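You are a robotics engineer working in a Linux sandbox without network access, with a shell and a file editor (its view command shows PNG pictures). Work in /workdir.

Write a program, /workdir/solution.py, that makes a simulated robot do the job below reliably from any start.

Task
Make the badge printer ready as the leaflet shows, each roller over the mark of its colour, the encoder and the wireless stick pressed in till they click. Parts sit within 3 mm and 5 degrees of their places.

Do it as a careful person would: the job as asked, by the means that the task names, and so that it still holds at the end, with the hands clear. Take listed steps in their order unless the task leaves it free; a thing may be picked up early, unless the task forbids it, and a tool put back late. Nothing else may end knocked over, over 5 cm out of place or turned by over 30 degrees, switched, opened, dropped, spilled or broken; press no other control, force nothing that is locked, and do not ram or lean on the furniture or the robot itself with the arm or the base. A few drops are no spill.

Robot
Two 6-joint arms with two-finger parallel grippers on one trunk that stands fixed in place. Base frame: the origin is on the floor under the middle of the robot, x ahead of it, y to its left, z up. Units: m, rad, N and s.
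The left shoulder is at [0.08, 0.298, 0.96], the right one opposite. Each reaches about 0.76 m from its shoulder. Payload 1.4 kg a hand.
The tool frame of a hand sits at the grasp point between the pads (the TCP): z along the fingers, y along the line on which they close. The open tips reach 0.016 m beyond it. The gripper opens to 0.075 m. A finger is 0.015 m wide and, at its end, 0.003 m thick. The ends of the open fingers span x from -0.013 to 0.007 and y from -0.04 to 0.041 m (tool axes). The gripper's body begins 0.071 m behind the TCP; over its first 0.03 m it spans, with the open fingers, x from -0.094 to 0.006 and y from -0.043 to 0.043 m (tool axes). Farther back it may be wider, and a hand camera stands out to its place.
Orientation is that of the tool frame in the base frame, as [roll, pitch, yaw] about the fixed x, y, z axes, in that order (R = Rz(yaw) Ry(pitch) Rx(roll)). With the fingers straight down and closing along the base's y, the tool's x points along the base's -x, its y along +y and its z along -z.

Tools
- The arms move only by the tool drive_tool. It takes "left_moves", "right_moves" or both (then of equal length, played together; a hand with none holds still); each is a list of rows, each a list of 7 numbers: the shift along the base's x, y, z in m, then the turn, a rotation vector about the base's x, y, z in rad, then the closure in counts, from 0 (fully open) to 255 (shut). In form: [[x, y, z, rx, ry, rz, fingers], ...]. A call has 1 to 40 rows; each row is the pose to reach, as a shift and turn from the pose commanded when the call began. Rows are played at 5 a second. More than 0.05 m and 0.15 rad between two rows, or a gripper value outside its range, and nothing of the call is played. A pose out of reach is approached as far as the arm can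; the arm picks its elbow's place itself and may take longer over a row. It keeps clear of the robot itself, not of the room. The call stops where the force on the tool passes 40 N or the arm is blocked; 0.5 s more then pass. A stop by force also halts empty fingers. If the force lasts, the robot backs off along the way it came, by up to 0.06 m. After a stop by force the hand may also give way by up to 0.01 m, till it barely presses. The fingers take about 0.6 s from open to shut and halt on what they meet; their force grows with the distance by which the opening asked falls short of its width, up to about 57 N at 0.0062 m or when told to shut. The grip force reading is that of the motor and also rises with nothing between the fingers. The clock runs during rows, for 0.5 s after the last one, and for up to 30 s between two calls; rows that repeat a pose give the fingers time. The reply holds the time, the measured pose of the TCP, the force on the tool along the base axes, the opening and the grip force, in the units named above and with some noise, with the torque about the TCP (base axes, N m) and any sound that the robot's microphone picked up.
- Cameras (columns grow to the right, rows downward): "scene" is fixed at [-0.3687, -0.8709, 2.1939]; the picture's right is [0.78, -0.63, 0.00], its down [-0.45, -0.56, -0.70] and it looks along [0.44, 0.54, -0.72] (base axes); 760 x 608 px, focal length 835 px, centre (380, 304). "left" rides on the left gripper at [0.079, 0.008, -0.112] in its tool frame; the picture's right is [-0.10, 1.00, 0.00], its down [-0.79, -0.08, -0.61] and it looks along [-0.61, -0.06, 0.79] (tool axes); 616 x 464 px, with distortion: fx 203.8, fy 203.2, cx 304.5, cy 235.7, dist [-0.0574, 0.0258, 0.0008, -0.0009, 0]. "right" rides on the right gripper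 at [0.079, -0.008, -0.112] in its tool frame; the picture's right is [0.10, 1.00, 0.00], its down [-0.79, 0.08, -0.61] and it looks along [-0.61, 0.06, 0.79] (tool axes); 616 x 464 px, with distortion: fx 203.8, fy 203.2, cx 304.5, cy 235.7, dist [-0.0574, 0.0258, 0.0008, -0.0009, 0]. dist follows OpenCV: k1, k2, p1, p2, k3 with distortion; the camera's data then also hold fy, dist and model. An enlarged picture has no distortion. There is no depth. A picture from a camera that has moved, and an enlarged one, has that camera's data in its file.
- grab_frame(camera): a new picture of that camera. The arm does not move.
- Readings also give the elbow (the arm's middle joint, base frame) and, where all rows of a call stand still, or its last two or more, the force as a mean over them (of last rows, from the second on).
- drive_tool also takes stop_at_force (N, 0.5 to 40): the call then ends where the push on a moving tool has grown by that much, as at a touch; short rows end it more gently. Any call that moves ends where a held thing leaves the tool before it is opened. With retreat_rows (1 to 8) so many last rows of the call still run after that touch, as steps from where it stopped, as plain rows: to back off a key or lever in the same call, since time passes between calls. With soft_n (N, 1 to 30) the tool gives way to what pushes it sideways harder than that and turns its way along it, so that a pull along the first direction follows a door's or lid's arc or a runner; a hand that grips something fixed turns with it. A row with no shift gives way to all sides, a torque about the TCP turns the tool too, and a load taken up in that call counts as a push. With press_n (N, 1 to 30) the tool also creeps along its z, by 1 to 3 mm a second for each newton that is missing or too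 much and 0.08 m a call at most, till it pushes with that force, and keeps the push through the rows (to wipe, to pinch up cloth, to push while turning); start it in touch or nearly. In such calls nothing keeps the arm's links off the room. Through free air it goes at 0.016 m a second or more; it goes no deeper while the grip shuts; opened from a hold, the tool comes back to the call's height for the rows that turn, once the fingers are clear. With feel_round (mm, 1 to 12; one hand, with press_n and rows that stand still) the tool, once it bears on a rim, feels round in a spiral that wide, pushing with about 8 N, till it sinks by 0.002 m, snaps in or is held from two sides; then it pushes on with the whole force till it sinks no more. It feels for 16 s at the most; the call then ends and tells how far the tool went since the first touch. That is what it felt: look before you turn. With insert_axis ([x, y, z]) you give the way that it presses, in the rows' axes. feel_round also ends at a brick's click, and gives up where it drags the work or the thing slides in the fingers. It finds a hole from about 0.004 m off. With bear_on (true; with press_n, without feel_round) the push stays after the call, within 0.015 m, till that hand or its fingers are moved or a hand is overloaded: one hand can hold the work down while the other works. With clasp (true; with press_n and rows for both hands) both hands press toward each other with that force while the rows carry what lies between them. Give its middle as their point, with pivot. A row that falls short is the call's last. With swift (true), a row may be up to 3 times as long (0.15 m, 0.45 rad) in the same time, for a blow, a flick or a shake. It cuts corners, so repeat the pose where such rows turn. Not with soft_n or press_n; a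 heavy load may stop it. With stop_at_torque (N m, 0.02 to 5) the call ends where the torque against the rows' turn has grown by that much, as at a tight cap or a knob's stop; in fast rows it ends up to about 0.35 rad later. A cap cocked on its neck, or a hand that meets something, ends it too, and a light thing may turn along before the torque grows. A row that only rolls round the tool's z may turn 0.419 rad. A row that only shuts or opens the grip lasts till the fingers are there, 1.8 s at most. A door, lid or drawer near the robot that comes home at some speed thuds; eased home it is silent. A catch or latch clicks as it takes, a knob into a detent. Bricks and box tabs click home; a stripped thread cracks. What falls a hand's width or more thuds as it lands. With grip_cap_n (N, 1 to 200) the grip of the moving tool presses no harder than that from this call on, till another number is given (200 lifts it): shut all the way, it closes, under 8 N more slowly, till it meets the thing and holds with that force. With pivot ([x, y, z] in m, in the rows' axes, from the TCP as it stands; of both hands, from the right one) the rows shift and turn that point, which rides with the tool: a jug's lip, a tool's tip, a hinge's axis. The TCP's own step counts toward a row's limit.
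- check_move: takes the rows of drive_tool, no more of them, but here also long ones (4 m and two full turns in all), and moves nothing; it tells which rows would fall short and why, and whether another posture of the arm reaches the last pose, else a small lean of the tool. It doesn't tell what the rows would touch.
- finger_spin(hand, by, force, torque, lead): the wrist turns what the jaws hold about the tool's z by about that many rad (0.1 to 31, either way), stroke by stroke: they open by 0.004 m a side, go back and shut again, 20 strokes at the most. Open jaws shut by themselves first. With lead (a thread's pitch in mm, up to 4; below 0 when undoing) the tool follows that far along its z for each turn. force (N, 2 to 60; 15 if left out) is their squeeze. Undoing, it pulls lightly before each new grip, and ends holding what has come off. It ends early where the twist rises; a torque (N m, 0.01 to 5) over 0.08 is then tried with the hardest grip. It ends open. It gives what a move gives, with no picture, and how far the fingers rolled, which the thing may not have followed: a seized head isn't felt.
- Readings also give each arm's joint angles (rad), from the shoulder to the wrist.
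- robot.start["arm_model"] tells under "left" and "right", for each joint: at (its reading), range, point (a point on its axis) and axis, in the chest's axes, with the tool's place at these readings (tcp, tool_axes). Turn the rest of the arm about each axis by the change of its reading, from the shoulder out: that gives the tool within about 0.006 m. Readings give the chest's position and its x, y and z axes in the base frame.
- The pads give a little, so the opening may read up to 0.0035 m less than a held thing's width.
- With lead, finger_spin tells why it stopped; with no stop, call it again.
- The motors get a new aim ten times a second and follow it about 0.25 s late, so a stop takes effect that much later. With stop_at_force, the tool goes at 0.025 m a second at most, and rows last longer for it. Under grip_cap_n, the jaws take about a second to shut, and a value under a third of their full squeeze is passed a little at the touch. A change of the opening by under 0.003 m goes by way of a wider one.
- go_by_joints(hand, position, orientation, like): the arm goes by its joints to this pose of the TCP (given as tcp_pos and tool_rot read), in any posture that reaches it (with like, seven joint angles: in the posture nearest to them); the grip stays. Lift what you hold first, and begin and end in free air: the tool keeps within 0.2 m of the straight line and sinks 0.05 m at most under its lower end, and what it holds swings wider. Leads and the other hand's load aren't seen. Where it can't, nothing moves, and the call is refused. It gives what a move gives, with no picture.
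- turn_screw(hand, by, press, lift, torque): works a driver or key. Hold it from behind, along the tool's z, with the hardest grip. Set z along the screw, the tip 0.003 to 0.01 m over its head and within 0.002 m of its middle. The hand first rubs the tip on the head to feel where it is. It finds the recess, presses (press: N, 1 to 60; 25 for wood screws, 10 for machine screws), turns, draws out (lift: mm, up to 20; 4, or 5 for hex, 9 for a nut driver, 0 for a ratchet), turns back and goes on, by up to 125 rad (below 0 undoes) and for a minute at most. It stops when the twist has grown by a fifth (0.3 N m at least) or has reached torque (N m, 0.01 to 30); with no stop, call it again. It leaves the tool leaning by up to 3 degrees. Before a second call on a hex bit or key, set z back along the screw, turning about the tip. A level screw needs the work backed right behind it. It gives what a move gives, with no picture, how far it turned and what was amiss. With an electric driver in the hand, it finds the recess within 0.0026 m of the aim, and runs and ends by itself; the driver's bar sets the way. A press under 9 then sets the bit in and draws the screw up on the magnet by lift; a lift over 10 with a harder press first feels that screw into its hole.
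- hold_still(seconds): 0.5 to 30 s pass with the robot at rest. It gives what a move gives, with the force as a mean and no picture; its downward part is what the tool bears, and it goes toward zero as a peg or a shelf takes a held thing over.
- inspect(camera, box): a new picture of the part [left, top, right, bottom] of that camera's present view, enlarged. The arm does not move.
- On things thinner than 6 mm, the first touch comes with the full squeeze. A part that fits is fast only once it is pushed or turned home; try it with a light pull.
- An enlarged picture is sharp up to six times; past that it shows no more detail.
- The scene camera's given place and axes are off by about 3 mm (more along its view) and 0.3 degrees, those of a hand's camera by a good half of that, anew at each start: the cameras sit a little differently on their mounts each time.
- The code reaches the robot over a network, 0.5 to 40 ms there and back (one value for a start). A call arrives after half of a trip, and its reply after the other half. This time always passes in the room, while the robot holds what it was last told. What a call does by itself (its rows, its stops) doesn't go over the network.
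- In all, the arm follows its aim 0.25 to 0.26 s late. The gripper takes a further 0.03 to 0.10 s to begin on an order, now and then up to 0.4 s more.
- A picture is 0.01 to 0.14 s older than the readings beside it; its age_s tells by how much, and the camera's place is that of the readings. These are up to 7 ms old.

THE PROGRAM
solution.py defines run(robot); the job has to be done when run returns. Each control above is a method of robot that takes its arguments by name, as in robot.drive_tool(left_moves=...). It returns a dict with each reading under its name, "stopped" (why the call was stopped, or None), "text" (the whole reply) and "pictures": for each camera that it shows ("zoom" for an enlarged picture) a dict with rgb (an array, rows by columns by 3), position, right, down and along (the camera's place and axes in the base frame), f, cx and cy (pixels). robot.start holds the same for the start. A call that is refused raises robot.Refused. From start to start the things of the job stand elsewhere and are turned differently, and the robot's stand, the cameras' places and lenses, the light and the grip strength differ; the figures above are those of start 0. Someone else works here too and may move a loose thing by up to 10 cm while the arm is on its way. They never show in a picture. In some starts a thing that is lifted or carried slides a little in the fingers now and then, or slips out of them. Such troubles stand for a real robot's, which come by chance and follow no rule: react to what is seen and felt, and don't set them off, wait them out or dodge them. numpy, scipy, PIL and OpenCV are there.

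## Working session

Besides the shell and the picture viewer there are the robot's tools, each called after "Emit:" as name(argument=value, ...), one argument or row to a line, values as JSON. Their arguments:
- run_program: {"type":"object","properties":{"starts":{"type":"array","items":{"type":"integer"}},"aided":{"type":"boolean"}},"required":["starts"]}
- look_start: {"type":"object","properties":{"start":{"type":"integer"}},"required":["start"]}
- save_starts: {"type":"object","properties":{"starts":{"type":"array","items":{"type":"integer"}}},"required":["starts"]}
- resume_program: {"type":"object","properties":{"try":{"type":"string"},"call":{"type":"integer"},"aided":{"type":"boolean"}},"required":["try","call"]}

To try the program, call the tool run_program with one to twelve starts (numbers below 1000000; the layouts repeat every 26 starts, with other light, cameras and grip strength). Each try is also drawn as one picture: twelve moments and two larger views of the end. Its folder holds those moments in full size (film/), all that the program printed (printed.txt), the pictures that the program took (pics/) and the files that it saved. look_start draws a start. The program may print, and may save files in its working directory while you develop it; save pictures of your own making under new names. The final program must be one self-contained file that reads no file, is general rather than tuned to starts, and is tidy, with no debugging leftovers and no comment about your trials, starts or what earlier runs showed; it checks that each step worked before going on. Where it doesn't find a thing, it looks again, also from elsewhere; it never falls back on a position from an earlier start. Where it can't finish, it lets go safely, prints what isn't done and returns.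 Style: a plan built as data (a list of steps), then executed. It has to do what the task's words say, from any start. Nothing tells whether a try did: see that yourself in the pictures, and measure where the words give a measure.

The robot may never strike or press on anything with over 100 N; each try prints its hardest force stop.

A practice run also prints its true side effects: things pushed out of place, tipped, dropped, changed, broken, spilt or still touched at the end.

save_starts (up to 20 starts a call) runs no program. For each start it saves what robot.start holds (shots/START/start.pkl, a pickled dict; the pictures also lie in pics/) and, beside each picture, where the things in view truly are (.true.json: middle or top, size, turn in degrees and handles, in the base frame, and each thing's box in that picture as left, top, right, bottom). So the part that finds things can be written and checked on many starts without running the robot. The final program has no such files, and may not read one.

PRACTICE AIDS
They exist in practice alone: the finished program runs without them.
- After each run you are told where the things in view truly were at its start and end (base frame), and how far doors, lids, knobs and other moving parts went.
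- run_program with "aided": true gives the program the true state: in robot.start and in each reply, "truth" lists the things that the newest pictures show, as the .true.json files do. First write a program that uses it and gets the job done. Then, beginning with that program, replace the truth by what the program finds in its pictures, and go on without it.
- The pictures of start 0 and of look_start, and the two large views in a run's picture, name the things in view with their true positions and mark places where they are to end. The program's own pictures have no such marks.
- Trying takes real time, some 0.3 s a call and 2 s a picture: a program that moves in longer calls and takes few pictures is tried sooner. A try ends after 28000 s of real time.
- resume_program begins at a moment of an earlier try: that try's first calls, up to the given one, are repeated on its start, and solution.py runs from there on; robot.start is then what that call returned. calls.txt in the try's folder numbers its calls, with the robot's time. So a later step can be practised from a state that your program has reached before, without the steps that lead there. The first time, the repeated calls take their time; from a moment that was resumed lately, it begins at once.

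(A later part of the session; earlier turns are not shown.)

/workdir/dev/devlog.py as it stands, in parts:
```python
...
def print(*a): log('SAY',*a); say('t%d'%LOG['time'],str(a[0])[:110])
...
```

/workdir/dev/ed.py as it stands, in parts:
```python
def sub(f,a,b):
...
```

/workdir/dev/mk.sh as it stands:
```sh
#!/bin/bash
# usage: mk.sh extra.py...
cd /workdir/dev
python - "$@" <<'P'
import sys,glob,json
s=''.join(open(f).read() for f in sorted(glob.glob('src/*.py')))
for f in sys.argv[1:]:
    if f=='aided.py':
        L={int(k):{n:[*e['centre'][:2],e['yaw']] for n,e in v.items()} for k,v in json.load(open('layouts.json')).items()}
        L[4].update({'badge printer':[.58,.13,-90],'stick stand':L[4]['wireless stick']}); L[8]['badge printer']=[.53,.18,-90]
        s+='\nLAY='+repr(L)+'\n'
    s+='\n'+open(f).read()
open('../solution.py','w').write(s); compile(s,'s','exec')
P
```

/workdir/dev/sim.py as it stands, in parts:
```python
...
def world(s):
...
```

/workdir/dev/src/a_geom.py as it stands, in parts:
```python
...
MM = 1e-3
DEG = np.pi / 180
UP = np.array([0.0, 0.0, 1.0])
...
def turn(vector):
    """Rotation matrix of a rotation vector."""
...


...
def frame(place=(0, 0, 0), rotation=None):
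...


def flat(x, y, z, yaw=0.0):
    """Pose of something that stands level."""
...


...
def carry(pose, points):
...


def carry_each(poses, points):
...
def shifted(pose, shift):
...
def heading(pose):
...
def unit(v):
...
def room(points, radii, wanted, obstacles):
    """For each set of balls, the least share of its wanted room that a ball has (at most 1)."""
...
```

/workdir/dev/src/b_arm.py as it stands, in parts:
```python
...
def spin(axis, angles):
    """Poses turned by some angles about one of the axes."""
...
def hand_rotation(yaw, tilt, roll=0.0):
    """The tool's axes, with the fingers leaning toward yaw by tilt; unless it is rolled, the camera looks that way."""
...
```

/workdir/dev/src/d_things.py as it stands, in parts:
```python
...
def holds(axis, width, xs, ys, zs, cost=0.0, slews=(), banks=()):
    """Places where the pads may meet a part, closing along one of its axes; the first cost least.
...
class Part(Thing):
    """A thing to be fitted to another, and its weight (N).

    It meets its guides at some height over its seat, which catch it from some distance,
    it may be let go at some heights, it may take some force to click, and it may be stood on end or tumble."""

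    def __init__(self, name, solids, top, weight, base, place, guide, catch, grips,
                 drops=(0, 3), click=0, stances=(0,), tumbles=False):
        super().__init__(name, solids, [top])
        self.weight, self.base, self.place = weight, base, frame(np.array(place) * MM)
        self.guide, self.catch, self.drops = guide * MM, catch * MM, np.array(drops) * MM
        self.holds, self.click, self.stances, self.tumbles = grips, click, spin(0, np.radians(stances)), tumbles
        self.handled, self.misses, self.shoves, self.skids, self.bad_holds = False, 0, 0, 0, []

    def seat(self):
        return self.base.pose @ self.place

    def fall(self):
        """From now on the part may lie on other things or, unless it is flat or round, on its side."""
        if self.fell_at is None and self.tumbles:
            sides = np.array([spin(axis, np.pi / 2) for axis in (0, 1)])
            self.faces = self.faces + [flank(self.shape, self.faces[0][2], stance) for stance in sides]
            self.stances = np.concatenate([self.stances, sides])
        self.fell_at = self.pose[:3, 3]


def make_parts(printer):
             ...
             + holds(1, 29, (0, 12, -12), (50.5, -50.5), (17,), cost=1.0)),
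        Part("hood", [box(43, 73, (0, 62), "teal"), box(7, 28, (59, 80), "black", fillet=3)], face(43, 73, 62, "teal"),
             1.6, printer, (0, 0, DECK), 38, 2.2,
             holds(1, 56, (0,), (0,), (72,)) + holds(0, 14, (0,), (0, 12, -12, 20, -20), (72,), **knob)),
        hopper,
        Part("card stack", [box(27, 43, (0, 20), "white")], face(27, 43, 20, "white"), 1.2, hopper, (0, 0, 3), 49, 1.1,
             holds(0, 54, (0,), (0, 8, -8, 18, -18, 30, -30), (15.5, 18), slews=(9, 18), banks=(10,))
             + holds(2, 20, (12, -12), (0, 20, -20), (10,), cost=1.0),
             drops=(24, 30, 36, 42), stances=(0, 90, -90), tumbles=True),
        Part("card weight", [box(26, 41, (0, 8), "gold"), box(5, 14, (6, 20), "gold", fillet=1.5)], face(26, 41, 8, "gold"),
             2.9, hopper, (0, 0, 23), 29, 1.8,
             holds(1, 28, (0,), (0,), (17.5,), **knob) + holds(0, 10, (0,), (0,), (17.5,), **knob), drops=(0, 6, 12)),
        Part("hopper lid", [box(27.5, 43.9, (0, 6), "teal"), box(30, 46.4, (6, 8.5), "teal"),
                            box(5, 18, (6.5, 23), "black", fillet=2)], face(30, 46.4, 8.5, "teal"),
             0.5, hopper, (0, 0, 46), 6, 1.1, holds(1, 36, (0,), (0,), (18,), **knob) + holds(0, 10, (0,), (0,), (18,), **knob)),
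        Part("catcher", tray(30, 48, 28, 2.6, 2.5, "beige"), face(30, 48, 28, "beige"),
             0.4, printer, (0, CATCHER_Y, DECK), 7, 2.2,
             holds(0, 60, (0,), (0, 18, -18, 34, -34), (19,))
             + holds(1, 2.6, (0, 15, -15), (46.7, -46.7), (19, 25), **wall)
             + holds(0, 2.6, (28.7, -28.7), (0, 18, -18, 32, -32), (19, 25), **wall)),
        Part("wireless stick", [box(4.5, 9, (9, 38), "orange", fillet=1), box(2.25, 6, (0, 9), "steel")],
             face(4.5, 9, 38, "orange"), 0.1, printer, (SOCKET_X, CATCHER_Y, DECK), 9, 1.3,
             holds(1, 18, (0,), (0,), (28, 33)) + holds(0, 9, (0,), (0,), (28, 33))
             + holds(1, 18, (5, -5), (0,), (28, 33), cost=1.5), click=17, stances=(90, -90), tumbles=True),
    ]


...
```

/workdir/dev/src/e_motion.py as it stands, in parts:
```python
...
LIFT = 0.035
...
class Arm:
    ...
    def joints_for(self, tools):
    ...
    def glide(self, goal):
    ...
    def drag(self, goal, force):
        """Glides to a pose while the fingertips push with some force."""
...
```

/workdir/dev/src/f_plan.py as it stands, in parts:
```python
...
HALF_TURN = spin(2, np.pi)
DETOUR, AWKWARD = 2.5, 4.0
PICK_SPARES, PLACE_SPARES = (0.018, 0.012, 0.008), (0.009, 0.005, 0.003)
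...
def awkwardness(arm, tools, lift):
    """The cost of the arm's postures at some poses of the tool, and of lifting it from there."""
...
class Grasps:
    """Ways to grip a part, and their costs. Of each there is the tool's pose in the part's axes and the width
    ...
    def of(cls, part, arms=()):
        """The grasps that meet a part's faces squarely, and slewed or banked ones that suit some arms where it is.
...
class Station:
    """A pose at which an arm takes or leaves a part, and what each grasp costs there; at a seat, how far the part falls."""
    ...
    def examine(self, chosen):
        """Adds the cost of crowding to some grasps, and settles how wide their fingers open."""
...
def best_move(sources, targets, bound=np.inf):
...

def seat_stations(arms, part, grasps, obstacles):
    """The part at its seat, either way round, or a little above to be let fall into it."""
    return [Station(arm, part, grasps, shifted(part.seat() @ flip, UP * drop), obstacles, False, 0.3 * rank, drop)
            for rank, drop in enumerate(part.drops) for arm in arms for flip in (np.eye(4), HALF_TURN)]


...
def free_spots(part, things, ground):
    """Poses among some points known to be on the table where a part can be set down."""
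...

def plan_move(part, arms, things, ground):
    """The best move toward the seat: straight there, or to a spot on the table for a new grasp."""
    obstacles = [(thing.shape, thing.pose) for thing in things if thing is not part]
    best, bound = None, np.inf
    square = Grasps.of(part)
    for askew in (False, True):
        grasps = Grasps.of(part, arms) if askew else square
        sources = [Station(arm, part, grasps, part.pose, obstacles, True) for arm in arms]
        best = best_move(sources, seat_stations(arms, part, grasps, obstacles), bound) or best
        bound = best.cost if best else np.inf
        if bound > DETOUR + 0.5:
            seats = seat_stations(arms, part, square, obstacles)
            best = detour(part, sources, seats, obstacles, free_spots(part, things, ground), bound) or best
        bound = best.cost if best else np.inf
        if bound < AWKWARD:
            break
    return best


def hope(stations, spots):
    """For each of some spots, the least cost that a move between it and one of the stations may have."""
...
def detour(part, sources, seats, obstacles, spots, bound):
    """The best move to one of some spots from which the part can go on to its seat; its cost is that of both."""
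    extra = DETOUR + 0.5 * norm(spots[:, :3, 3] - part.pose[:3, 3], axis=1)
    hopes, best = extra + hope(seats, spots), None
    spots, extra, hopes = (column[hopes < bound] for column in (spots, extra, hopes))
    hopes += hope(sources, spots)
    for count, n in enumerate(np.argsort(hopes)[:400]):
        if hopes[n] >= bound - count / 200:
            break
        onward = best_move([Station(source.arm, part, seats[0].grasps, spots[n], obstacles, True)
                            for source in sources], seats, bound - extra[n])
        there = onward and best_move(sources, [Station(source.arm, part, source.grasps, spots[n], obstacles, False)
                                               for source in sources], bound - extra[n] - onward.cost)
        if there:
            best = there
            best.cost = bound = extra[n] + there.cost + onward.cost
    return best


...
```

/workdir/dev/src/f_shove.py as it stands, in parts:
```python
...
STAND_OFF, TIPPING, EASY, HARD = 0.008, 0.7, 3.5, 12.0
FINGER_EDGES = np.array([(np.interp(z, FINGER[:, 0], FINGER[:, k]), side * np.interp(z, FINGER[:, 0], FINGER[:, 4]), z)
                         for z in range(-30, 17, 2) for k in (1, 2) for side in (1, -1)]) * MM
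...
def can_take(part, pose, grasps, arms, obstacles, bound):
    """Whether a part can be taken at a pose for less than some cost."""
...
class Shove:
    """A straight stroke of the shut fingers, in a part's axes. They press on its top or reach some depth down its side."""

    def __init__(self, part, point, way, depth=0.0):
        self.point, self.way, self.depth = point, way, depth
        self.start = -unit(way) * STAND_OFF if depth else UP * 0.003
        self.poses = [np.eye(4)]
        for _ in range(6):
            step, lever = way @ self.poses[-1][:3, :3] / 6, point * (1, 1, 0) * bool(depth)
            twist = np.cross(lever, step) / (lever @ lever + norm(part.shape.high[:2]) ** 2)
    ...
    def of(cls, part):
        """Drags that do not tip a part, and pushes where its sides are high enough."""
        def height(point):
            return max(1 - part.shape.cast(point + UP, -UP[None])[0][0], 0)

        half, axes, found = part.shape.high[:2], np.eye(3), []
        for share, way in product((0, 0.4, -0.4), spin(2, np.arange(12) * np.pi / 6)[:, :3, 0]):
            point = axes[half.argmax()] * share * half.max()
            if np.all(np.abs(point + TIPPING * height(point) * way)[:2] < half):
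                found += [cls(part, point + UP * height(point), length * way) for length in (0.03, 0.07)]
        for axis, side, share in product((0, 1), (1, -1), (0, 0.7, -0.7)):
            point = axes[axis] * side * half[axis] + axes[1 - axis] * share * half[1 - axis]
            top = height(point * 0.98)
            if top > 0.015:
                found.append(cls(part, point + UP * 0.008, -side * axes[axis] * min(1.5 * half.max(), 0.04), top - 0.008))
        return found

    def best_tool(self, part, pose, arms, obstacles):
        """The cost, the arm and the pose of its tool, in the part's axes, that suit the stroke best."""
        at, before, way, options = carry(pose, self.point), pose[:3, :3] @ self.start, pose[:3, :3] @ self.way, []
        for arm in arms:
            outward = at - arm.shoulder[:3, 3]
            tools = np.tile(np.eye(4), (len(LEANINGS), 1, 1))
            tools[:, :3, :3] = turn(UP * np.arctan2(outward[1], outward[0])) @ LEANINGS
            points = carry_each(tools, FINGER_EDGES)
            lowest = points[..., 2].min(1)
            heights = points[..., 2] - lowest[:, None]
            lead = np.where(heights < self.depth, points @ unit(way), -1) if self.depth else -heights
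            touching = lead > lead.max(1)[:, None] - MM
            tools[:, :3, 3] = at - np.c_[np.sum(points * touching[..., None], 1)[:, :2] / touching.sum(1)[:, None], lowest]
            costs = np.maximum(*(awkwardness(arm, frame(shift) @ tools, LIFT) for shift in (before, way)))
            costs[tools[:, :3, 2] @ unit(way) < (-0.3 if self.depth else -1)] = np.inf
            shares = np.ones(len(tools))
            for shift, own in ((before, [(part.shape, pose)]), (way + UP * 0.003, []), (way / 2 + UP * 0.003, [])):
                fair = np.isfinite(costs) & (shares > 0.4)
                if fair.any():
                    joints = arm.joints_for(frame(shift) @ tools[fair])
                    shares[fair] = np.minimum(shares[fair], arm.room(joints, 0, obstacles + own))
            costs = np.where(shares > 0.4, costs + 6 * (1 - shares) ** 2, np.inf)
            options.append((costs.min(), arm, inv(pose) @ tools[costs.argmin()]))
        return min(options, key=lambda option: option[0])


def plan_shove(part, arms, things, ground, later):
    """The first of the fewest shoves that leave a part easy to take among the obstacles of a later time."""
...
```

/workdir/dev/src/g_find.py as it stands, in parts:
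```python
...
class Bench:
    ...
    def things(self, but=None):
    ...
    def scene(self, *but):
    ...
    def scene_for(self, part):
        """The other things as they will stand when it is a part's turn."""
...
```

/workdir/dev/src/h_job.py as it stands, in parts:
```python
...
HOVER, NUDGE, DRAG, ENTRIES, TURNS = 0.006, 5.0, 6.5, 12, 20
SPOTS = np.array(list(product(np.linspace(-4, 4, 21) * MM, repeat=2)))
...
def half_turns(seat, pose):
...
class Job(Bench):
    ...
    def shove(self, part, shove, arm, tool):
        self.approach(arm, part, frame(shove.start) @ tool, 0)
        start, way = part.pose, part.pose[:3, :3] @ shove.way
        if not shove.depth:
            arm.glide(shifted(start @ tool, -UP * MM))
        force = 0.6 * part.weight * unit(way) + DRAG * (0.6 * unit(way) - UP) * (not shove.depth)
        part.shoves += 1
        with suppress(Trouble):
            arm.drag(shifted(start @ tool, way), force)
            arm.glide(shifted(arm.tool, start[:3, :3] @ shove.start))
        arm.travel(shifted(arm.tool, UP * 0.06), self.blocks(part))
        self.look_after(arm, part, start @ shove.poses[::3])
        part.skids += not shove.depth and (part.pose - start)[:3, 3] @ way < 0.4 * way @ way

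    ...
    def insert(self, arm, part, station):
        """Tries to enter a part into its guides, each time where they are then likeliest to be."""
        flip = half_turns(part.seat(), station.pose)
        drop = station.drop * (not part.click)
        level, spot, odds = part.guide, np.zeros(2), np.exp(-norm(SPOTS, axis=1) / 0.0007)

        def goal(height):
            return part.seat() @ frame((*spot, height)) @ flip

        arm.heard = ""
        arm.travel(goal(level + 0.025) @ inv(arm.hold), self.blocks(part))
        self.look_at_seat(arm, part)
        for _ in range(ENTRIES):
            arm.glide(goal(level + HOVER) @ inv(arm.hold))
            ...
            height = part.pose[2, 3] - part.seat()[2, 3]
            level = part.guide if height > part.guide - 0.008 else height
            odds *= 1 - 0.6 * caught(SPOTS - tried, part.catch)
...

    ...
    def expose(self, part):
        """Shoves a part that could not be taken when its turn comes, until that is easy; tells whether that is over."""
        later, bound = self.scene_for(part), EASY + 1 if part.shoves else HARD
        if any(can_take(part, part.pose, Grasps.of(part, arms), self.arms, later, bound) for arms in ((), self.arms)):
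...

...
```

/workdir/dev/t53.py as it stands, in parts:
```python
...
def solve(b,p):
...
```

```bash
cd /workdir/dev; cat > t56.py <<'E'
from t53 import *
for L in map(int,sys.argv[1:]):
  b=world(L); p=b.parts['card stack']
  for q in b.parts.values():
    if q is p: break
    q.pose=q.seat()
  obs=b.scene(p); g=Grasps.of(p); rows=[]
  for s in seat_stations(b.arms,p,g,obs):
    s.examine(np.flatnonzero(np.isfinite(s.costs))); c=g.costs+s.costs
    for k in np.argsort(c)[:30]:
        if np.isfinite(c[k]): rows.append((c[k],s.arm.name,s.drop,g.held_widths[k],np.round(g.held[k][:3,3]/MM),np.round(s.arm.joints_for(s.tools[k])/DEG),int(np.arccos(-s.tools[k][2,2])/DEG+.5),'du'[int(s.tools[k][2,0]>0)]))
  rows.sort(key=lambda r:r[0]); seen=set(); print(L,p.seat()[:2,3])
  for r in rows:
    key=(r[1],r[3],r[6],r[7])
    if key not in seen: seen.add(key); print('  %.1f'%r[0],*r[1:])
  sp=free_spots(p,b.things(),b.ground); seats=seat_stations(b.arms,p,g,obs); h=hope(seats,sp)
  for n in np.argsort(h)[:400:20]:
    m=best_move([Station(a,p,g,sp[n],obs,True) for a in b.arms],seats)
    print('   spot %.1f'%h[n],np.round(sp[n][:2,3],3),np.round(sp[n][2,:3]),'%.0f'%(heading(sp[n])/DEG),m and '%.1f'%m.cost)
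E
python t56.py 7
```

```text
7 [ 0.58 -0.2 ]
   spot inf [ 0.39 -0.36] [0. 0. 1.] 0 None
   spot inf [ 0.41 -0.39] [0. 0. 1.] 0 None
   spot inf [ 0.41 -0.04] [0. 0. 1.] 23 None
   spot inf [0.44 0.21] [0. 0. 1.] 45 None
   spot inf [0.44 0.24] [0. 0. 1.] 135 None
   spot inf [0.47 0.21] [0. 0. 1.] 135 None
   spot inf [0.47 0.24] [0. 0. 1.] -135 None
   spot inf [0.47 0.26] [0. 0. 1.] -45 None
   spot inf [0.49 0.19] [0. 0. 1.] 45 None
   spot inf [0.49 0.21] [0. 0. 1.] 135 None
   spot inf [0.49 0.24] [0. 0. 1.] -135 None
   spot inf [0.49 0.26] [0. 0. 1.] -45 None
   spot inf [0.52 0.19] [0. 0. 1.] 45 None
   spot inf [0.52 0.21] [0. 0. 1.] 135 None
   spot inf [0.52 0.24] [0. 0. 1.] -135 None
   spot inf [0.52 0.26] [0. 0. 1.] -45 None
   spot inf [0.54 0.19] [0. 0. 1.] 45 None
   spot inf [0.54 0.21] [0. 0. 1.] 135 None
   spot inf [0.54 0.24] [0. 0. 1.] -135 None
   spot inf [0.54 0.26] [0. 0. 1.] -45 None
```

```bash
cd /workdir/dev; cat > t57.py <<'E'
from t53 import *
for L in map(int,sys.argv[1:]):
  b=world(L); p=b.parts['card stack']
  for q in b.parts.values():
    if q is p: break
    q.pose=q.seat()
  obs=b.scene(p); g=Grasps.of(p); print(L,p.seat()[:2,3])
  for lean in (0,2,4,6):
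    rows=[]
    for arm in b.arms:
      for rank,drop in enumerate(p.drops):
        for flip in (np.eye(4),HALF_TURN):
          s=Station(arm,p,g,shifted(p.seat()@spin(1,-lean*DEG)@flip,UP*drop),obs,False,.3*rank,drop)
          s.examine(np.flatnonzero(np.isfinite(s.costs))); c=g.costs+s.costs
          for k in np.argsort(c)[:60]:
            if np.isfinite(c[k]): rows.append((c[k],s.arm.name,s.drop,g.held_widths[k],np.round(g.held[k][:3,3]/MM),np.round(s.arm.joints_for(s.tools[k])/DEG),int(np.arccos(-s.tools[k][2,2])/DEG+.5),'du'[int(s.tools[k][2,0]>0)]))
    rows.sort(key=lambda r:r[0]); seen=set(); print(' lean',lean)
    for r in rows:
      key=(r[1],r[3],r[6]//15,r[7])
      if key not in seen and len(seen)<4: seen.add(key); print('    %.1f'%r[0],*r[1:])
E
python t57.py 7 2 4 15
```

```text
7 [ 0.58 -0.2 ]
 lean 0
 lean 2
    5.0 right 0.042 0.054 [-0. 23. 26.] [ -2.  67.  26.  86. -40.  87.] 40 u
    5.1 right 0.042 0.054 [-0. 22. 25.] [ -3.  69.  26.  86. -45.  86.] 45 u
    6.3 right 0.042 0.054 [  0. -22.  24.] [  1.  64.  25.  87. -55. -88.] 55 d
    6.4 right 0.042 0.054 [  0. -21.  24.] [ -0.  66.  25.  88. -60. -90.] 60 d
 lean 4
    3.4 right 0.042 0.054 [-0.  2. 24.] [ -2.  63.  30.  84. -30.  87.] 30 u
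    3.5 right 0.042 0.054 [-0.  3. 25.] [ -1.  62.  30.  85. -25.  89.] 25 u
    4.0 right 0.036000000000000004 0.054 [ 0.  6. 24.] [  2.  60.  30.  84. -40. -87.] 40 d
    4.0 right 0.036000000000000004 0.054 [ 0.  7. 23.] [  1.  61.  30.  85. -45. -89.] 45 d
 lean 6
    2.1 right 0.024 0.054 [-0. -5. 27.] [  6.  56.  37.  78. -29. -84.] 31 d
    2.2 right 0.042 0.054 [-0. -4. 25.] [ -0.  58.  36.  81. -20.  90.] 21 u
    2.2 right 0.042 0.054 [-0. -6. 24.] [ -3.  60.  35.  80. -30.  86.] 31 u
    2.3 right 0.024 0.054 [-0. -4. 25.] [  7.  56.  36.  78. -24. -82.] 26 d
2 [ 0.58 -0.1 ]
 lean 0
    2.8 right 0.036000000000000004 0.054 [ 0.  2. 21.] [  5.  63.  42.  57. -74. -71.] 75 d
    2.9 right 0.036000000000000004 0.054 [-0. -2. 20.] [  6.  63.  39.  62. -69. -73.] 70 d
    3.8 right 0.042 0.054 [-0. -8. 25.] [  5.  68.  28.  79. -45.  97.] 45 u
    4.3 right 0.042 0.054 [-0. -7. 23.] [  6.  68.  26.  82. -40.  97.] 40 u
 lean 2
    2.6 right 0.036000000000000004 0.054 [ 0.  2. 21.] [  5.  61.  46.  53. -74. -71.] 75 d
    2.6 right 0.036000000000000004 0.054 [ 0.  1. 20.] [  7.  61.  40.  62. -64. -73.] 65 d
    2.8 right 0.042 0.054 [-0. -8. 25.] [  5.  65.  33.  75. -45.  97.] 45 u
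    3.1 right 0.042 0.054 [-0. -7. 26.] [  6.  65.  32.  77. -40.  97.] 40 u
 lean 4
    2.2 right 0.036000000000000004 0.054 [ 0.  1. 20.] [  7.  59.  44.  58. -64. -73.] 65 d
    2.3 right 0.042 0.054 [-0. -7. 26.] [  6.  62.  37.  72. -39.  97.] 40 u
    2.3 right 0.036000000000000004 0.054 [-0. -8. 22.] [  9.  58.  39.  66. -53. -75.] 55 d
    2.5 right 0.042 0.054 [ 0. 10. 19.] [  4.  60.  47.  54. -74. -74.] 75 d
 lean 6
    1.8 right 0.042 0.054 [-0.  2. 24.] [  8.  59.  40.  69. -34.  99.] 35 u
    1.9 right 0.036000000000000004 0.054 [-0. -8. 23.] [ 10.  56.  42.  65. -48. -75.] 50 d
    2.0 right 0.036000000000000004 0.054 [ 0.  9. 24.] [  8.  56.  46.  59. -58. -75.] 60 d
    2.2 right 0.042 0.054 [-0. -5. 25.] [  9.  59.  36.  75. -24. 100.] 26 u
4 [ 0.58 -0.  ]
 lean 0
    2.4 right 0.036000000000000004 0.054 [ -0. -10.  22.] [ 16.  62.  43.  38. -65. -50.] 70 d
    2.5 right 0.036000000000000004 0.054 [ -0. -10.  21.] [ 15.  61.  50.  26. -69. -44.] 75 d
    3.2 right 0.042 0.054 [ 0. 10. 19.] [ 13.  66.  62. -38. -77.  -0.] 90 d
 lean 2
    2.3 right 0.036000000000000004 0.054 [ -0. -10.  22.] [ 16.  60.  47.  35. -64. -51.] 70 d
    2.5 right 0.042 0.054 [ -0. -10.  19.] [ 15.  59.  52.  24. -68. -45.] 75 d
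    3.3 right 0.042 0.054 [ 0. 10. 19.] [ 13.  66.  63. -39. -77.  -2.] 90 d
    4.8 right 0.036000000000000004 0.054 [ 0.  8. 22.] [ 19.  65.  27.  61. -50. -59.] 55 d
 lean 4
    2.2 right 0.036000000000000004 0.054 [ 0.  9. 23.] [ 17.  59.  45.  41. -59. -55.] 65 d
    2.5 right 0.042 0.054 [ -0. -10.  19.] [ 15.  58.  54.  21. -68. -46.] 75 d
    3.2 right 0.036000000000000004 0.054 [-0. -8. 22.] [ 19.  62.  33.  56. -49. -59.] 55 d
    3.6 right 0.042 0.054 [ 0. 10. 19.] [ 13.  66.  64. -39. -77.  -4.] 90 d
 lean 6
    2.1 right 0.036000000000000004 0.054 [-0. -9. 24.] [ 18.  58.  43.  45. -54. -58.] 60 d
    2.5 right 0.042 0.054 [ -0. -10.  19.] [ 15.  57.  56.  19. -68. -46.] 75 d
    2.6 right 0.036000000000000004 0.054 [-0. -8. 24.] [ 20.  60.  38.  52. -49. -60.] 55 d
    3.2 right 0.042 0.054 [-0. -7. 26.] [ 17.  63.  35.  63. -36. 111.] 40 u
15 [ 0.63 -0.05]
 lean 0
    4.2 right 0.042 0.054 [ -0. -10.  19.] [  7.  76.  41. -27. -83.  -0.] 90 d
    4.2 right 0.042 0.054 [-0. -2. 17.] [  8.  73.  35.  13. -80. -30.] 85 d
 lean 2
    4.1 right 0.042 0.054 [ 0.  2. 17.] [  8.  72.  37.  11. -80. -32.] 85 d
    4.2 right 0.042 0.054 [ -0. -10.  19.] [  7.  75.  43. -28. -83.  -2.] 90 d
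 lean 4
    3.9 right 0.042 0.054 [ 0. 10. 19.] [  8.  71.  39.  12. -81. -35.] 85 d
    4.5 right 0.042 0.054 [ -0. -10.  19.] [  7.  75.  44. -29. -83.  -4.] 90 d
 lean 6
    3.7 right 0.042 0.054 [ 0. 10. 19.] [  8.  70.  41.  10. -80. -37.] 85 d
    5.1 right 0.042 0.054 [ -0. -10.  19.] [  7.  74.  45. -29. -83.  -6.] 90 d
```

```bash
cd /workdir/dev; cat ed.py; cat > e1.py <<'E'
from ed import sub
sub('f_shove.py','''            costs[tools[:, :3, 2] @ unit(way) < (-0.3 if self.depth else -1)] = np.inf
''','''            forward, tips = tools[:, :3, 2] @ unit(way), np.any(touching[:, FINGER_EDGES[:, 2] > 0.015], 1)
            costs[forward < -0.3 if self.depth else (forward > 0.3) | ~tips] = np.inf
''')
sub('f_shove.py','''They press on its top or reach some depth down its side."""''','''Their tips press on its top, or they reach down its side."""''')
sub('d_things.py','''    it may be let go at some heights, it may take some force to click, and it may be stood on end or tumble."""''',
'''    it may be let go at some heights and leaning outward by some degrees, it may take some force to click,
    and it may be stood on end or tumble."""''')
sub('d_things.py','''drops=(0, 3), click=0,''','''drops=(0, 3), leans=(0,), click=0,''')
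sub('d_things.py','''        self.holds, self.click, self.stances, self.tumbles = grips, click, spin(0, np.radians(stances)), tumbles
''','''        self.leans, self.stances = spin(1, -np.radians(leans)), spin(0, np.radians(stances))
        self.holds, self.click, self.tumbles = grips, click, tumbles
''')
sub('d_things.py','''drops=(24, 30, 36, 42), stances''','''drops=(24, 30, 36, 42), leans=(0, 5), stances''')
sub('d_things.py','''             + holds(1, 18, (5, -5), (0,), (28, 33), cost=1.5), click''','''             + holds(1, 18, (5, -5), (0,), (28, 33), cost=1.5) + holds(2, 38, (2, -2), (0,), (19,), cost=2.0),
             click''')
sub('f_plan.py','''    return [Station(arm, part, grasps, shifted(part.seat() @ flip, UP * drop), obstacles, False, 0.3 * rank, drop)
            for rank, drop in enumerate(part.drops) for arm in arms for flip in (np.eye(4), HALF_TURN)]''',
'''    return [Station(arm, part, grasps, shifted(part.seat() @ lean @ flip, UP * drop), obstacles, False, 0.3 * rank + leaning, drop)
            for rank, drop in enumerate(part.drops) for leaning, lean in enumerate(part.leans)
            for arm in arms for flip in (np.eye(4), HALF_TURN)]''')
sub('f_plan.py','''def plan_move(part, arms, things, ground):
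    """The best move toward the seat: straight there, or to a spot on the table for a new grasp."""
    obstacles = [(thing.shape, thing.pose) for thing in things if thing is not part]
    best, bound = None, np.inf
    square = Grasps.of(part)
''','''def plan_move(part, arms, things, ground, far_ahead=True):
    """The best move toward the seat: straight there, or to a spot on the table for a new grasp."""
    others = [thing for thing in things if thing is not part]
    obstacles = [(thing.shape, thing.pose) for thing in others]
    best, bound = None, np.inf
    square, spots = Grasps.of(part), free_spots(part, others, ground)
''')
sub('f_plan.py','''obstacles, free_spots(part, things, ground), bound) or best
        bound = best.cost if best else np.inf
        if bound < AWKWARD:
            break
    return best
''','''obstacles, spots, bound) or best
        bound = best.cost if best else np.inf
        if bound < AWKWARD:
            break
    if best is None and far_ahead:
        distances = np.array([norm(spots[:, :2, 3] - arm.shoulder[:2, 3], axis=1) for arm in arms])
        costs, moved = hope(sources, spots) + 10 * np.abs(distances - HANDY).min(0), copy(part)
        for moved.pose in spots[np.argsort(costs)[:min(np.isfinite(costs).sum(), 300):25]]:
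            move = move_to(sources, moved.pose)
            if move and plan_move(moved, arms, others, ground, False):
                return move
    return best
''')
sub('f_plan.py','''        there = onward and best_move(sources, [Station(source.arm, part, source.grasps, spots[n], obstacles, False)
                                               for source in sources], bound - extra[n] - onward.cost)
''','''        there = onward and move_to(sources, spots[n], bound - extra[n] - onward.cost)
''')
sub('f_plan.py','''def seat_stations(''','''def move_to(sources, spot, bound=np.inf):
    return best_move(sources, [Station(s.arm, s.part, s.grasps, spot, s.obstacles, False) for s in sources], bound)


def seat_stations(''')
sub('f_plan.py','DETOUR, AWKWARD = 2.5, 4.0','DETOUR, AWKWARD, HANDY = 2.5, 4.0, 0.38')
sub('h_job.py','''        flip = half_turns(part.seat(), station.pose)
        drop = station.drop * (not part.click)
        level, spot, odds = part.guide, np.zeros(2), np.exp(-norm(SPOTS, axis=1) / 0.0007)

        def goal(height):
            return part.seat() @ frame((*spot, height)) @ flip
''','''        attitude = frame(rotation=(inv(part.seat()) @ station.pose)[:3, :3])
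        drop = station.drop * (not part.click)
        top = part.guide + abs(attitude[2, 0]) * part.shape.high[0]
        level, spot, odds = top, np.zeros(2), np.exp(-norm(SPOTS, axis=1) / 0.0007)

        def goal(height):
            return part.seat() @ frame((*spot, height)) @ attitude
''')
sub('h_job.py','level = part.guide if height > part.guide - 0.008 else height','level = top if height > part.guide - 0.008 else height')
E
python e1.py; (timeout 570 python t47.py 11 encoder early > o1.txt 2>&1 & (timeout 280 python t47.py 7 'card stack' early; timeout 280 python t47.py 8 'card stack' early) > o2.txt 2>&1; wait); cat o1.txt o2.txt
```

```text
def sub(f,a,b):
    f='/workdir/dev/src/'+f; s=open(f).read(); assert s.count(a)==1,(f,a,s.count(a)); open(f,'w').write(s.replace(a,b))
at [0.69 0.33] 51 cost inf askew inf 0.8s
   left top [ 0.  0. 20.] [ 5. 30.  0.] tilt 35 [ 2. 70. 33. 43.  8. 42.] effort 3.9 12s
at [0.69 0.36] 51 cost inf askew inf 1.1s
   left top [ 0.  0. 20.] [ 5. 30.  0.] tilt 35 [ 1. 70. 36. 40. -2. 56.] effort 3.2 10s
at [0.69 0.39] 51 cost inf askew inf 0.5s
   left top [ 0.  0. 20.] [ 5. 30.  0.] tilt 40 [ 8. 69. 37. 35. 10. 42.] effort 2.6 5s
at [0.7  0.42] 51 cost inf askew 8.4 0.3s
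   left side [-10.   9.   8.] [ 17. -14.   0.] tilt 50 [ 22.  74.  41.  23.  31. -60.] effort 3.0 5s
at [0.71 0.41] 82 cost inf askew inf 0.3s
   left top [ 0.  0. 20.] [-26.  65.   0.] tilt 55 [16. 72. 39. 20. 29. 23.] effort 2.8 4s
at [0.69 0.48] 82 cost 1.0 askew 1.0 0.3s
at [ 0.72 -0.17] -8 cost inf askew inf 0.1s
   right top [  0. -17.  20.] [-10. -69.   0.] tilt 50 [  4.  75.  28.  32. -26. -25.] effort 3.6 26s
at [ 0.71 -0.24] -8 cost inf askew inf 0.1s
   right top [ 0.  0. 20.] [-18. -24.   0.] tilt 40 [ 1. 69. 39. 32. -3. 57.] effort 0.9 24s
at [ 0.69 -0.27] -8 cost inf askew 6.5 0.1s
   right top [  0. -17.  20.] [ 55. -43.   0.] tilt 50 [ -1.  58.  68.   9. -25. -83.] effort 1.5 12s
at [ 0.74 -0.31] -8 cost inf askew inf 0.1s
   right side [-27.  30.   8.] [40. -6.  0.] tilt 45 [-2. 67. 54. 14. -3. 87.] effort 2.5 4s
at [ 0.77 -0.32] -26 cost inf askew inf 0.1s
   right top [ 0.  0. 20.] [-63.  31.   0.] tilt 55 [-6. 77. 38. 10. -4. 87.] effort 1.2 4s
at [ 0.71 -0.29] -26 cost inf askew 4.4 0.1s
   right side [ 27. -30.   8.] [-36.  18.   0.] tilt 50 [-10.  76.  31.  36. -37. -99.] effort 3.4 4s
at [ 0.69 -0.27] -44 cost 1.8 askew 1.8 0.8s
at [ 0.79 -0.16] 29 cost inf askew inf 0.1s
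   right top [ 0.  0. 20.] [-70.   1.   0.] tilt 65 [11. 86. 24.  6. 13. 66.] effort 3.4 2s
at [ 0.72 -0.16] 29 cost inf askew inf 0.1s
   right side [-27. -30.   8.] [35. 19.  0.] tilt 60 [12. 66. 65. -6. 29. 79.] effort 0.8 1s
at [ 0.74 -0.14] 47 cost inf askew inf 0.1s
   right side [-19.  43.   8.] [ 29. -27.   0.] tilt 45 [  17.   66.   56.   14.   -9. -100.] effort 0.5 1s
at [ 0.78 -0.16] 57 cost inf askew inf 0.1s
   right top [ 0.  0. 20.] [-62. -32.   0.] tilt 65 [11. 80. 37. -1. 13. 66.] effort 2.2 1s
at [ 0.71 -0.19] 57 cost 2.5 askew 2.5 0.2s
```

```bash
cd /workdir/dev; cat > e2.py <<'E'
from ed import sub
sub('f_shove.py','''            forward, tips = tools[:, :3, 2] @ unit(way), np.any(touching[:, FINGER_EDGES[:, 2] > 0.015], 1)
            costs[forward < -0.3 if self.depth else (forward > 0.3) | ~tips] = np.inf
''','''            forward, level = tools[:, :3, 2] @ unit(way), heights[:, FINGER_EDGES[:, 2] < -0.009].min(1) < 0.006
            costs[forward < -0.3 if self.depth else (forward > 0.3) | level] = np.inf
''')
sub('h_job.py','EASY + 1 if part.shoves else HARD','min(EASY + part.shoves, HARD) if part.shoves else HARD')
E
python e2.py; cat > t58.py <<'E'
# noisy offline shove sequences, then the move plan
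from t53 import *
s=int(sys.argv[1]); name=sys.argv[2]
for seed in map(int,sys.argv[3:]):
    rng=np.random.default_rng(seed); b=world(s); part=b.parts[name]
    for t in b.things():
        if t is not b.printer: t.pose=t.pose@flat(*rng.normal(size=2)*.001,0,0)
    later=b.scene_for(part); print('seed',seed)
    for k in range(14):
        t0=time.time(); bound=min(EASY+k,HARD) if k else HARD
        if any(can_take(part,part.pose,Grasps.of(part,a),b.arms,later,bound) for a in ((),b.arms)): break
        r=plan_shove(part,b.arms,b.things(),b.ground,later)
        if r is None: print('   none %.0fs'%(time.time()-t0)); break
        sh,arm,tool=r; T=part.pose@tool
        print('  at',np.round(part.pose[:2,3],3),'%.0f'%(heading(part.pose)/DEG),'top' if not sh.depth else 'side',np.round(sh.point*1000),np.round(part.pose[:3,:3]@sh.way*1000)[:2],'tilt %.0f'%(np.arccos(-T[2,2])/DEG),np.round(arm.joints_for(T)/DEG),'%.0fs'%(time.time()-t0),flush=True)
        over=unit(sh.way)*.008*(not sh.depth)
        part.pose=part.pose@frame(over)@sh.poses[-1]@flat(*rng.normal(size=2)*.003,0,rng.normal()*.05)
    for q in b.parts.values():
        if q is part: break
        q.pose=q.seat()
    print('  end',np.round(part.pose[:2,3],3),solve(b,part),flush=True)
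E
(timeout 570 python t58.py 11 encoder 0 1 2 3 4 5 > o1.txt 2>&1 & (timeout 370 python t58.py 7 'card stack' 0 1 2; timeout 200 python t58.py 8 'card stack' 0 1 2) > o2.txt 2>&1; wait); cat o1.txt o2.txt
```

```text
seed 0
  at [0.69 0.33] 51 top [ 0.  0. 20.] [ 5. 30.] tilt 35 [ 2. 70. 33. 43.  8. 42.] 13s
  at [0.69 0.37] 48 top [ 0.  0. 20.] [ 6. 29.] tilt 35 [ 2. 70. 36. 40. -2. 56.] 13s
  at [0.7 0.4] 50 top [ 0.  0. 20.] [ 5. 30.] tilt 50 [15. 69. 41. 26. 26. 25.] 5s
  end [0.7  0.44] L10.9 w36 t45d/b30>t45d/b97 up2 skew + L1.5 w18 t20d/b51>t20d/b46 up2 2s
seed 1
  at [0.69 0.33] 51 top [ 0.  0. 20.] [ 5. 30.] tilt 35 [ 2. 70. 33. 43.  8. 42.] 14s
  at [0.69 0.37] 57 top [ 0.  0. 20.] [ 4. 70.] tilt 35 [ 2. 70. 35. 40. -2. 56.] 7s
  end [0.69 0.44] L7.1 w30 t55d/b34>t55d/b106 up2 + L1.5 w18 t20d/b51>t20d/b46 up2 2s
seed 2
  at [0.69 0.33] 51 top [ 0.  0. 20.] [ 5. 30.] tilt 35 [ 2. 70. 32. 44.  8. 42.] 15s
  at [0.69 0.36] 53 top [ 0.  0. 20.] [ 8. 70.] tilt 35 [ 4. 67. 40. 38.  7. 71.] 7s
  end [0.7  0.44] L9.0 w33 t55d/b35>t55d/b106 up2 skew + L1.5 w18 t20d/b51>t20d/b46 up2 3s
seed 3
  at [0.69 0.33] 51 top [ 0.  0. 20.] [ 5. 30.] tilt 35 [ 2. 70. 33. 43.  8. 42.] 14s
  at [0.69 0.37] 48 top [ 0.  0. 20.] [ 6. 29.] tilt 35 [ 2. 69. 36. 40. -2. 56.] 6s
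  at [0.69 0.41] 50 top [ 0.  0. 20.] [ 5. 30.] tilt 40 [10. 70. 36. 36. 10. 42.] 4s
  end [0.7  0.45] L9.9 w35 t55d/b28>t55d/b106 up2 skew + L1.5 w18 t20d/b51>t20d/b46 up2 2s
seed 4
  at [0.69 0.33] 51 top [ 0.  0. 20.] [ 5. 30.] tilt 35 [ 2. 69. 34. 43.  8. 42.] 13s
  at [0.7  0.37] 50 top [ 0.  0. 20.] [ 5. 30.] tilt 35 [ 4. 69. 37. 40.  7. 71.] 15s
  at [0.71 0.4 ] 53 top [ 0.  0. 20.] [ 4. 30.] tilt 55 [15. 69. 44. 18. 29. 23.] 10s
  end [0.71 0.44] L10.0 w33 t55d/b27>t55d/b106 up2 skew + L1.5 w18 t20d/b51>t20d/b46 up2 2s
seed 5
  at [0.69 0.33] 51 top [ 0.  0. 20.] [ 5. 30.] tilt 35 [ 2. 70. 32. 44.  8. 42.] 13s
  at [0.69 0.36] 47 top [ 0.  0. 20.] [ 7. 29.] tilt 35 [ 1. 70. 35. 40. -2. 56.] 11s
  at [0.7 0.4] 46 top [ 0.  0. 20.] [ 7. 29.] tilt 50 [15. 70. 39. 27. 26. 25.] 3s
  at [0.71 0.43] 43 side [-10.   9.   8.] [ 15. -16.] tilt 50 [ 24.  78.  34.  27.  31. -60.] 3s
  end [0.72 0.42] L9.2 w33 t55d/b42>t55d/b106 up2 skew + L1.5 w18 t20d/b51>t20d/b46 up2 3s
seed 0
  at [ 0.72 -0.17] -8 top [  0. -17.  20.] [-10. -69.] tilt 50 [  4.  75.  28.  33. -26. -25.] 13s
  at [ 0.7  -0.25] -11 top [ 0.  0. 20.] [ 10. -28.] tilt 45 [ 0. 65. 51. 19. -3. 57.] 23s
  at [ 0.72 -0.29] -9 side [-19. -43.   8.] [ 6. 39.] tilt 40 [ -5.  66.  48.  31. -20. -86.] 10s
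  at [ 0.73 -0.25] -22 top [ 0.  0. 20.] [-26. -65.] tilt 50 [ -4.  73.  42.  17. -18.  75.] 11s
  end [ 0.7  -0.32] R10.6 w61 t56d/b30>t55d/b32 up2 skew 33s
seed 1
  at [ 0.71 -0.17] -8 top [  0. -17.  20.] [-10. -69.] tilt 50 [  4.  75.  29.  32. -26. -25.] 28s
  at [ 0.7  -0.25] -2 top [ 0.  0. 20.] [ 14. -26.] tilt 50 [ -4.  67.  55.  10. -18.  74.] 32s
  at [ 0.72 -0.28] 4 top [ 0.  0. 20.] [-25. -17.] tilt 45 [-3. 66. 53. 16. -3. 87.] 14s
  at [ 0.69 -0.3 ] 2 side [-27.  30.   8.] [40.  2.] tilt 35 [-3. 58. 65. 22. -3. 86.] 8s
  at [ 0.71 -0.31] -15 side [-27.  30.   8.] [ 39. -11.] tilt 45 [ -5.  66.  55.  16. -16.  74.] 7s
  end [ 0.74 -0.32] R11.7 w61 t56d/b32>t55d/b28 up2 skew 29s
seed 2
  at [ 0.72 -0.17] -8 top [  0. -17.  20.] [-10. -69.] tilt 50 [  4.  75.  29.  32. -26. -25.] 16s
  at [ 0.7  -0.26] -6 top [ 0.  0. 20.] [ 29. -64.] tilt 55 [ -5.  66.  63.  -1. -19.  76.] 7s
  at [ 0.73 -0.32] -4 side [-27.  30.   8.] [40. -2.] tilt 45 [-4. 64. 60. 11. -3. 87.] 6s
  at [ 0.76 -0.33] -22 top [ 0.  0. 20.] [-43.  55.] tilt 55 [-7. 75. 43.  7. -4. 87.] 6s
  end [ 0.71 -0.28] R12.5 w61 t56d/b42>t35u/b51 up1 skew + R4.5 w54 t45u/b53>t45d/b33 up2 34s
seed 0
  at [ 0.79 -0.16] 29 top [ 0.  0. 20.] [-70.   1.] tilt 65 [11. 86. 24.  6. 13. 66.] 2s
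  at [ 0.71 -0.16] 26 side [-27. -30.   8.] [36. 18.] tilt 55 [12. 63. 65.  2. 27. 81.] 2s
  at [ 0.74 -0.14] 46 side [-27. -30.   8.] [28. 29.] tilt 65 [ 10.  71.  59. -15.  13.  66.] 2s
  at [ 0.75 -0.11] 62 top [ 0.  0. 20.] [-59. -37.] tilt 65 [15. 76. 46. -6. 13. 66.] 1s
  end [ 0.68 -0.15] R2.9 w54 t55d/b45>t55d/b46 up2 1s
seed 1
  at [ 0.79 -0.16] 29 top [ 0.  0. 20.] [-70.   1.] tilt 65 [11. 86. 24.  6. 13. 66.] 2s
  at [ 0.71 -0.16] 35 side [-27. -30.   8.] [33. 23.] tilt 55 [  8.  64.  65.  -3. -12. -69.] 2s
  end [ 0.73 -0.14] R6.5 w61 t55d/b35>t55d/b50 up2 skew 29s
seed 2
  at [ 0.79 -0.16] 29 top [ 0.  0. 20.] [-70.   1.] tilt 65 [11. 86. 23.  6. 13. 66.] 2s
  at [ 0.71 -0.17] 31 side [-27. -30.   8.] [34. 21.] tilt 55 [11. 64. 64.  2. 27. 81.] 2s
  at [ 0.73 -0.14] 51 side [-19.  43.   8.] [ 31. -25.] tilt 40 [  17.   64.   56.   20.   -8. -100.] 2s
  end [ 0.77 -0.16] R8.2 w61 t56d/b30>t55d/b50 up2 skew 28s
```

```bash
cd /workdir/dev; cat > e3.py <<'E'
from ed import sub
sub('f_shove.py','(forward > 0.3) | level','(forward > 0.2) | level')
sub('h_job.py','min(EASY + part.shoves, HARD) if','min(EASY + 0.5 + part.shoves / 2, HARD) if')
sub('f_shove.py','''            point = axes[half.argmax()] * share * half.max()
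            if np.all(np.abs(point + TIPPING * height(point) * way)[:2] < half):
''','''            point = axes[half.argmax()] * share * half.max()
            point = point - 0.4 * TIPPING * height(point) * way
            if height(point) and np.all(np.abs([point, point + TIPPING * height(point) * way])[:, :2] < half - 0.0035):
''')
sub('h_job.py','''        if not shove.depth:
            arm.glide(shifted(start @ tool, -UP * MM))
        force = 0.6 * part.weight * unit(way) + DRAG * (0.6 * unit(way) - UP) * (not shove.depth)
        part.shoves += 1
        with suppress(Trouble):
            arm.drag(shifted(start @ tool, way), force)
''','''        load = 0.0 if shove.depth else DRAG
        part.shoves += 1
        with suppress(Trouble):
            if load:
                arm.drag(start @ tool, -0.5 * load * UP)
            arm.drag(shifted(start @ tool, way), 0.55 * (part.weight + load) * unit(way) - load * UP)
''')
E
python e3.py; ./mk.sh devlog.py; (timeout 300 python t58.py 11 encoder 0 1 2 > o1.txt 2>&1 & (timeout 300 python t58.py 7 'card stack' 0 1) > o2.txt 2>&1; wait); cat o1.txt o2.txt
```

```text
seed 0
   none 10s
  end [0.69 0.33] FAIL 2s
seed 1
   none 10s
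  end [0.69 0.33] FAIL 2s
seed 2
  at [0.69 0.33] 51 top [-5. -3. 20.] [ 5. 30.] tilt 35 [ 2. 70. 33. 43.  8. 42.] 10s
  at [0.69 0.36] 53 top [-5. -3. 20.] [ 8. 70.] tilt 35 [ 1. 70. 35. 40. -2. 56.] 5s
  end [0.7  0.44] L9.0 w33 t55d/b35>t55d/b106 up2 skew + L1.5 w18 t20d/b51>t20d/b46 up2 2s
seed 0
  at [ 0.72 -0.17] -8 top [  0. -12.  20.] [-10. -69.] tilt 50 [  5.  76.  26.  33. -26. -25.] 10s
  at [ 0.7  -0.25] -11 top [-3.  5. 20.] [ 10. -28.] tilt 50 [  2.  65.  51.  16. -14. -12.] 17s
  at [ 0.72 -0.29] -9 side [-19. -43.   8.] [ 6. 39.] tilt 40 [ -5.  66.  48.  31. -20. -86.] 8s
  at [ 0.73 -0.25] -22 top [ 0.  6. 20.] [-26. -65.] tilt 55 [ -4.  73.  47.   8. -19.  76.] 7s
  end [ 0.7  -0.32] R10.6 w61 t56d/b30>t55d/b32 up2 skew 14s
seed 1
  at [ 0.71 -0.17] -8 top [  0. -12.  20.] [-10. -69.] tilt 50 [  5.  76.  28.  33. -26. -25.] 14s
  at [ 0.7  -0.25] -2 top [-3.  5. 20.] [ 14. -26.] tilt 45 [ -3.  68.  49.  20. -16.  73.] 10s
  at [ 0.72 -0.28] 4 top [ 5.  3. 20.] [-25. -17.] tilt 45 [-3. 67. 50. 17. -3. 87.] 7s
  at [ 0.69 -0.3 ] 2 side [-27.  30.   8.] [40.  2.] tilt 35 [-3. 58. 65. 22. -3. 86.] 4s
  at [ 0.71 -0.31] -15 side [-27.  30.   8.] [ 39. -11.] tilt 45 [ -5.  66.  55.  16. -16.  74.] 4s
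  end [ 0.74 -0.32] R11.7 w61 t56d/b32>t55d/b28 up2 skew 15s
```

```bash
cd /workdir/dev; cat > t59.py <<'E'
from t53 import *
b=world(11); part=b.parts['encoder']; arm=b.arms[0]; obs=b.scene(part)
A=np.array(list(product(range(-75,76,5),range(0,71,3),range(-150,151,10))))
Ls=np.array([hand_rotation(*np.radians(a)) for a in A])
at=carry(part.pose,np.array([-5,-3,20])*MM); outward=at-arm.shoulder[:3,3]
tools=np.tile(np.eye(4),(len(Ls),1,1)); tools[:,:3,:3]=turn(UP*np.arctan2(outward[1],outward[0]))@Ls
pts=carry_each(tools,FINGER_EDGES); low=pts[...,2].min(1); h=pts[...,2]-low[:,None]; t=h<MM
tools[:,:3,3]=at-np.c_[np.sum(pts*t[...,None],1)[:,:2]/t.sum(1)[:,None],low]
c=awkwardness(arm,tools,LIFT); ok=np.isfinite(c)&(h[:,FINGER_EDGES[:,2]<-.009].min(1)>.006)
tools,c,A=tools[ok],c[ok],A[ok]; q=arm.joints_for(tools)
sh=np.concatenate([arm.room(x,0,obs) for x in np.array_split(q,20)])
for k in np.argsort(c+6*(1-sh)**2)[:25]: print(A[k],'%.1f %.2f'%(c[k],sh[k]),np.round(q[k]/DEG),np.round(tools[k,:3,2],2))
E
python t59.py
```

```text
[ 40  33 -60] 1.1 0.40 [  0.  68.  37.  49. -21. -97.] [ 0.4   0.37 -0.84]
[-40  30  60] 2.4 0.56 [ 3. 71. 29. 56. 19. 97.] [ 0.4  -0.31 -0.87]
[ 40  30 -60] 2.4 0.49 [  1.  71.  29.  56. -19. -97.] [ 0.37  0.34 -0.87]
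[-15  33  30] 3.1 0.61 [ 2. 72. 27. 49.  8. 42.] [ 0.53 -0.12 -0.84]
[-35  27  70] 2.3 0.45 [  2.  71.  30.  57.  15. 102.] [ 0.38 -0.25 -0.89]
[-35  30  70] 0.9 0.27 [  3.  67.  38.  50.  17. 102.] [ 0.42 -0.27 -0.87]
[-40  33  60] 1.1 0.28 [ 4. 68. 37. 49. 21. 97.] [ 0.43 -0.33 -0.84]
[ 30  30 -70] 0.8 0.24 [  3.  67.  39.  47. -14. -96.] [ 0.42  0.27 -0.87]
[-15  36  30] 1.2 0.28 [ 2. 68. 37. 40.  9. 42.] [ 0.57 -0.13 -0.81]
[ 45  33 -50] 3.1 0.54 [ -0.  72.  27.  57. -24. -92.] [ 0.37  0.4  -0.84]
[-20  33  30] 3.3 0.57 [ 2. 73. 26. 50. 11. 47.] [ 0.52 -0.17 -0.84]
[ 20  33 -30] 3.3 0.57 [  2.  73.  26.  50. -11. -47.] [ 0.5   0.21 -0.84]
[-20  27  70] 2.1 0.39 [ 0. 71. 30. 53.  8. 86.] [ 0.43 -0.14 -0.89]
[ 20  27 -70] 2.1 0.39 [  4.  71.  30.  53.  -8. -86.] [ 0.42  0.17 -0.89]
[ 10  27 -80] 1.5 0.30 [  5.  70.  33.  50.  -3. -86.] [ 0.44  0.1  -0.89]
[ 15  27 -70] 2.5 0.39 [  5.  72.  29.  53.  -5. -81.] [ 0.43  0.13 -0.89]
[10 36 30] 2.4 0.37 [-1. 72. 30. 44. -8. 19.] [ 0.57  0.12 -0.81]
[-25  33  30] 3.7 0.57 [ 3. 73. 25. 52. 14. 52.] [ 0.5  -0.21 -0.84]
[  5  27 -80] 2.0 0.30 [  6.  71.  31.  51.  -1. -81.] [ 0.45  0.06 -0.89]
[-45  33  50] 3.1 0.45 [ 5. 72. 27. 57. 24. 92.] [ 0.4  -0.37 -0.84]
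[-10  33  40] 2.1 0.31 [ 0. 71. 31. 46.  4. 47.] [ 0.54 -0.07 -0.84]
[  0  27 -90] 1.5 0.23 [  7.  70.  33.  49.   2. -86.] [ 0.45  0.02 -0.89]
[ 25  33 -60] 0.6 0.13 [  3.  66.  42.  42. -13. -81.] [ 0.48  0.25 -0.84]
[ 10  27 -70] 3.0 0.39 [  6.  73.  27.  54.  -3. -76.] [ 0.44  0.1  -0.89]
[ 20  27 -80] 1.1 0.17 [  4.  68.  36.  50.  -8. -96.] [ 0.42  0.17 -0.89]
```

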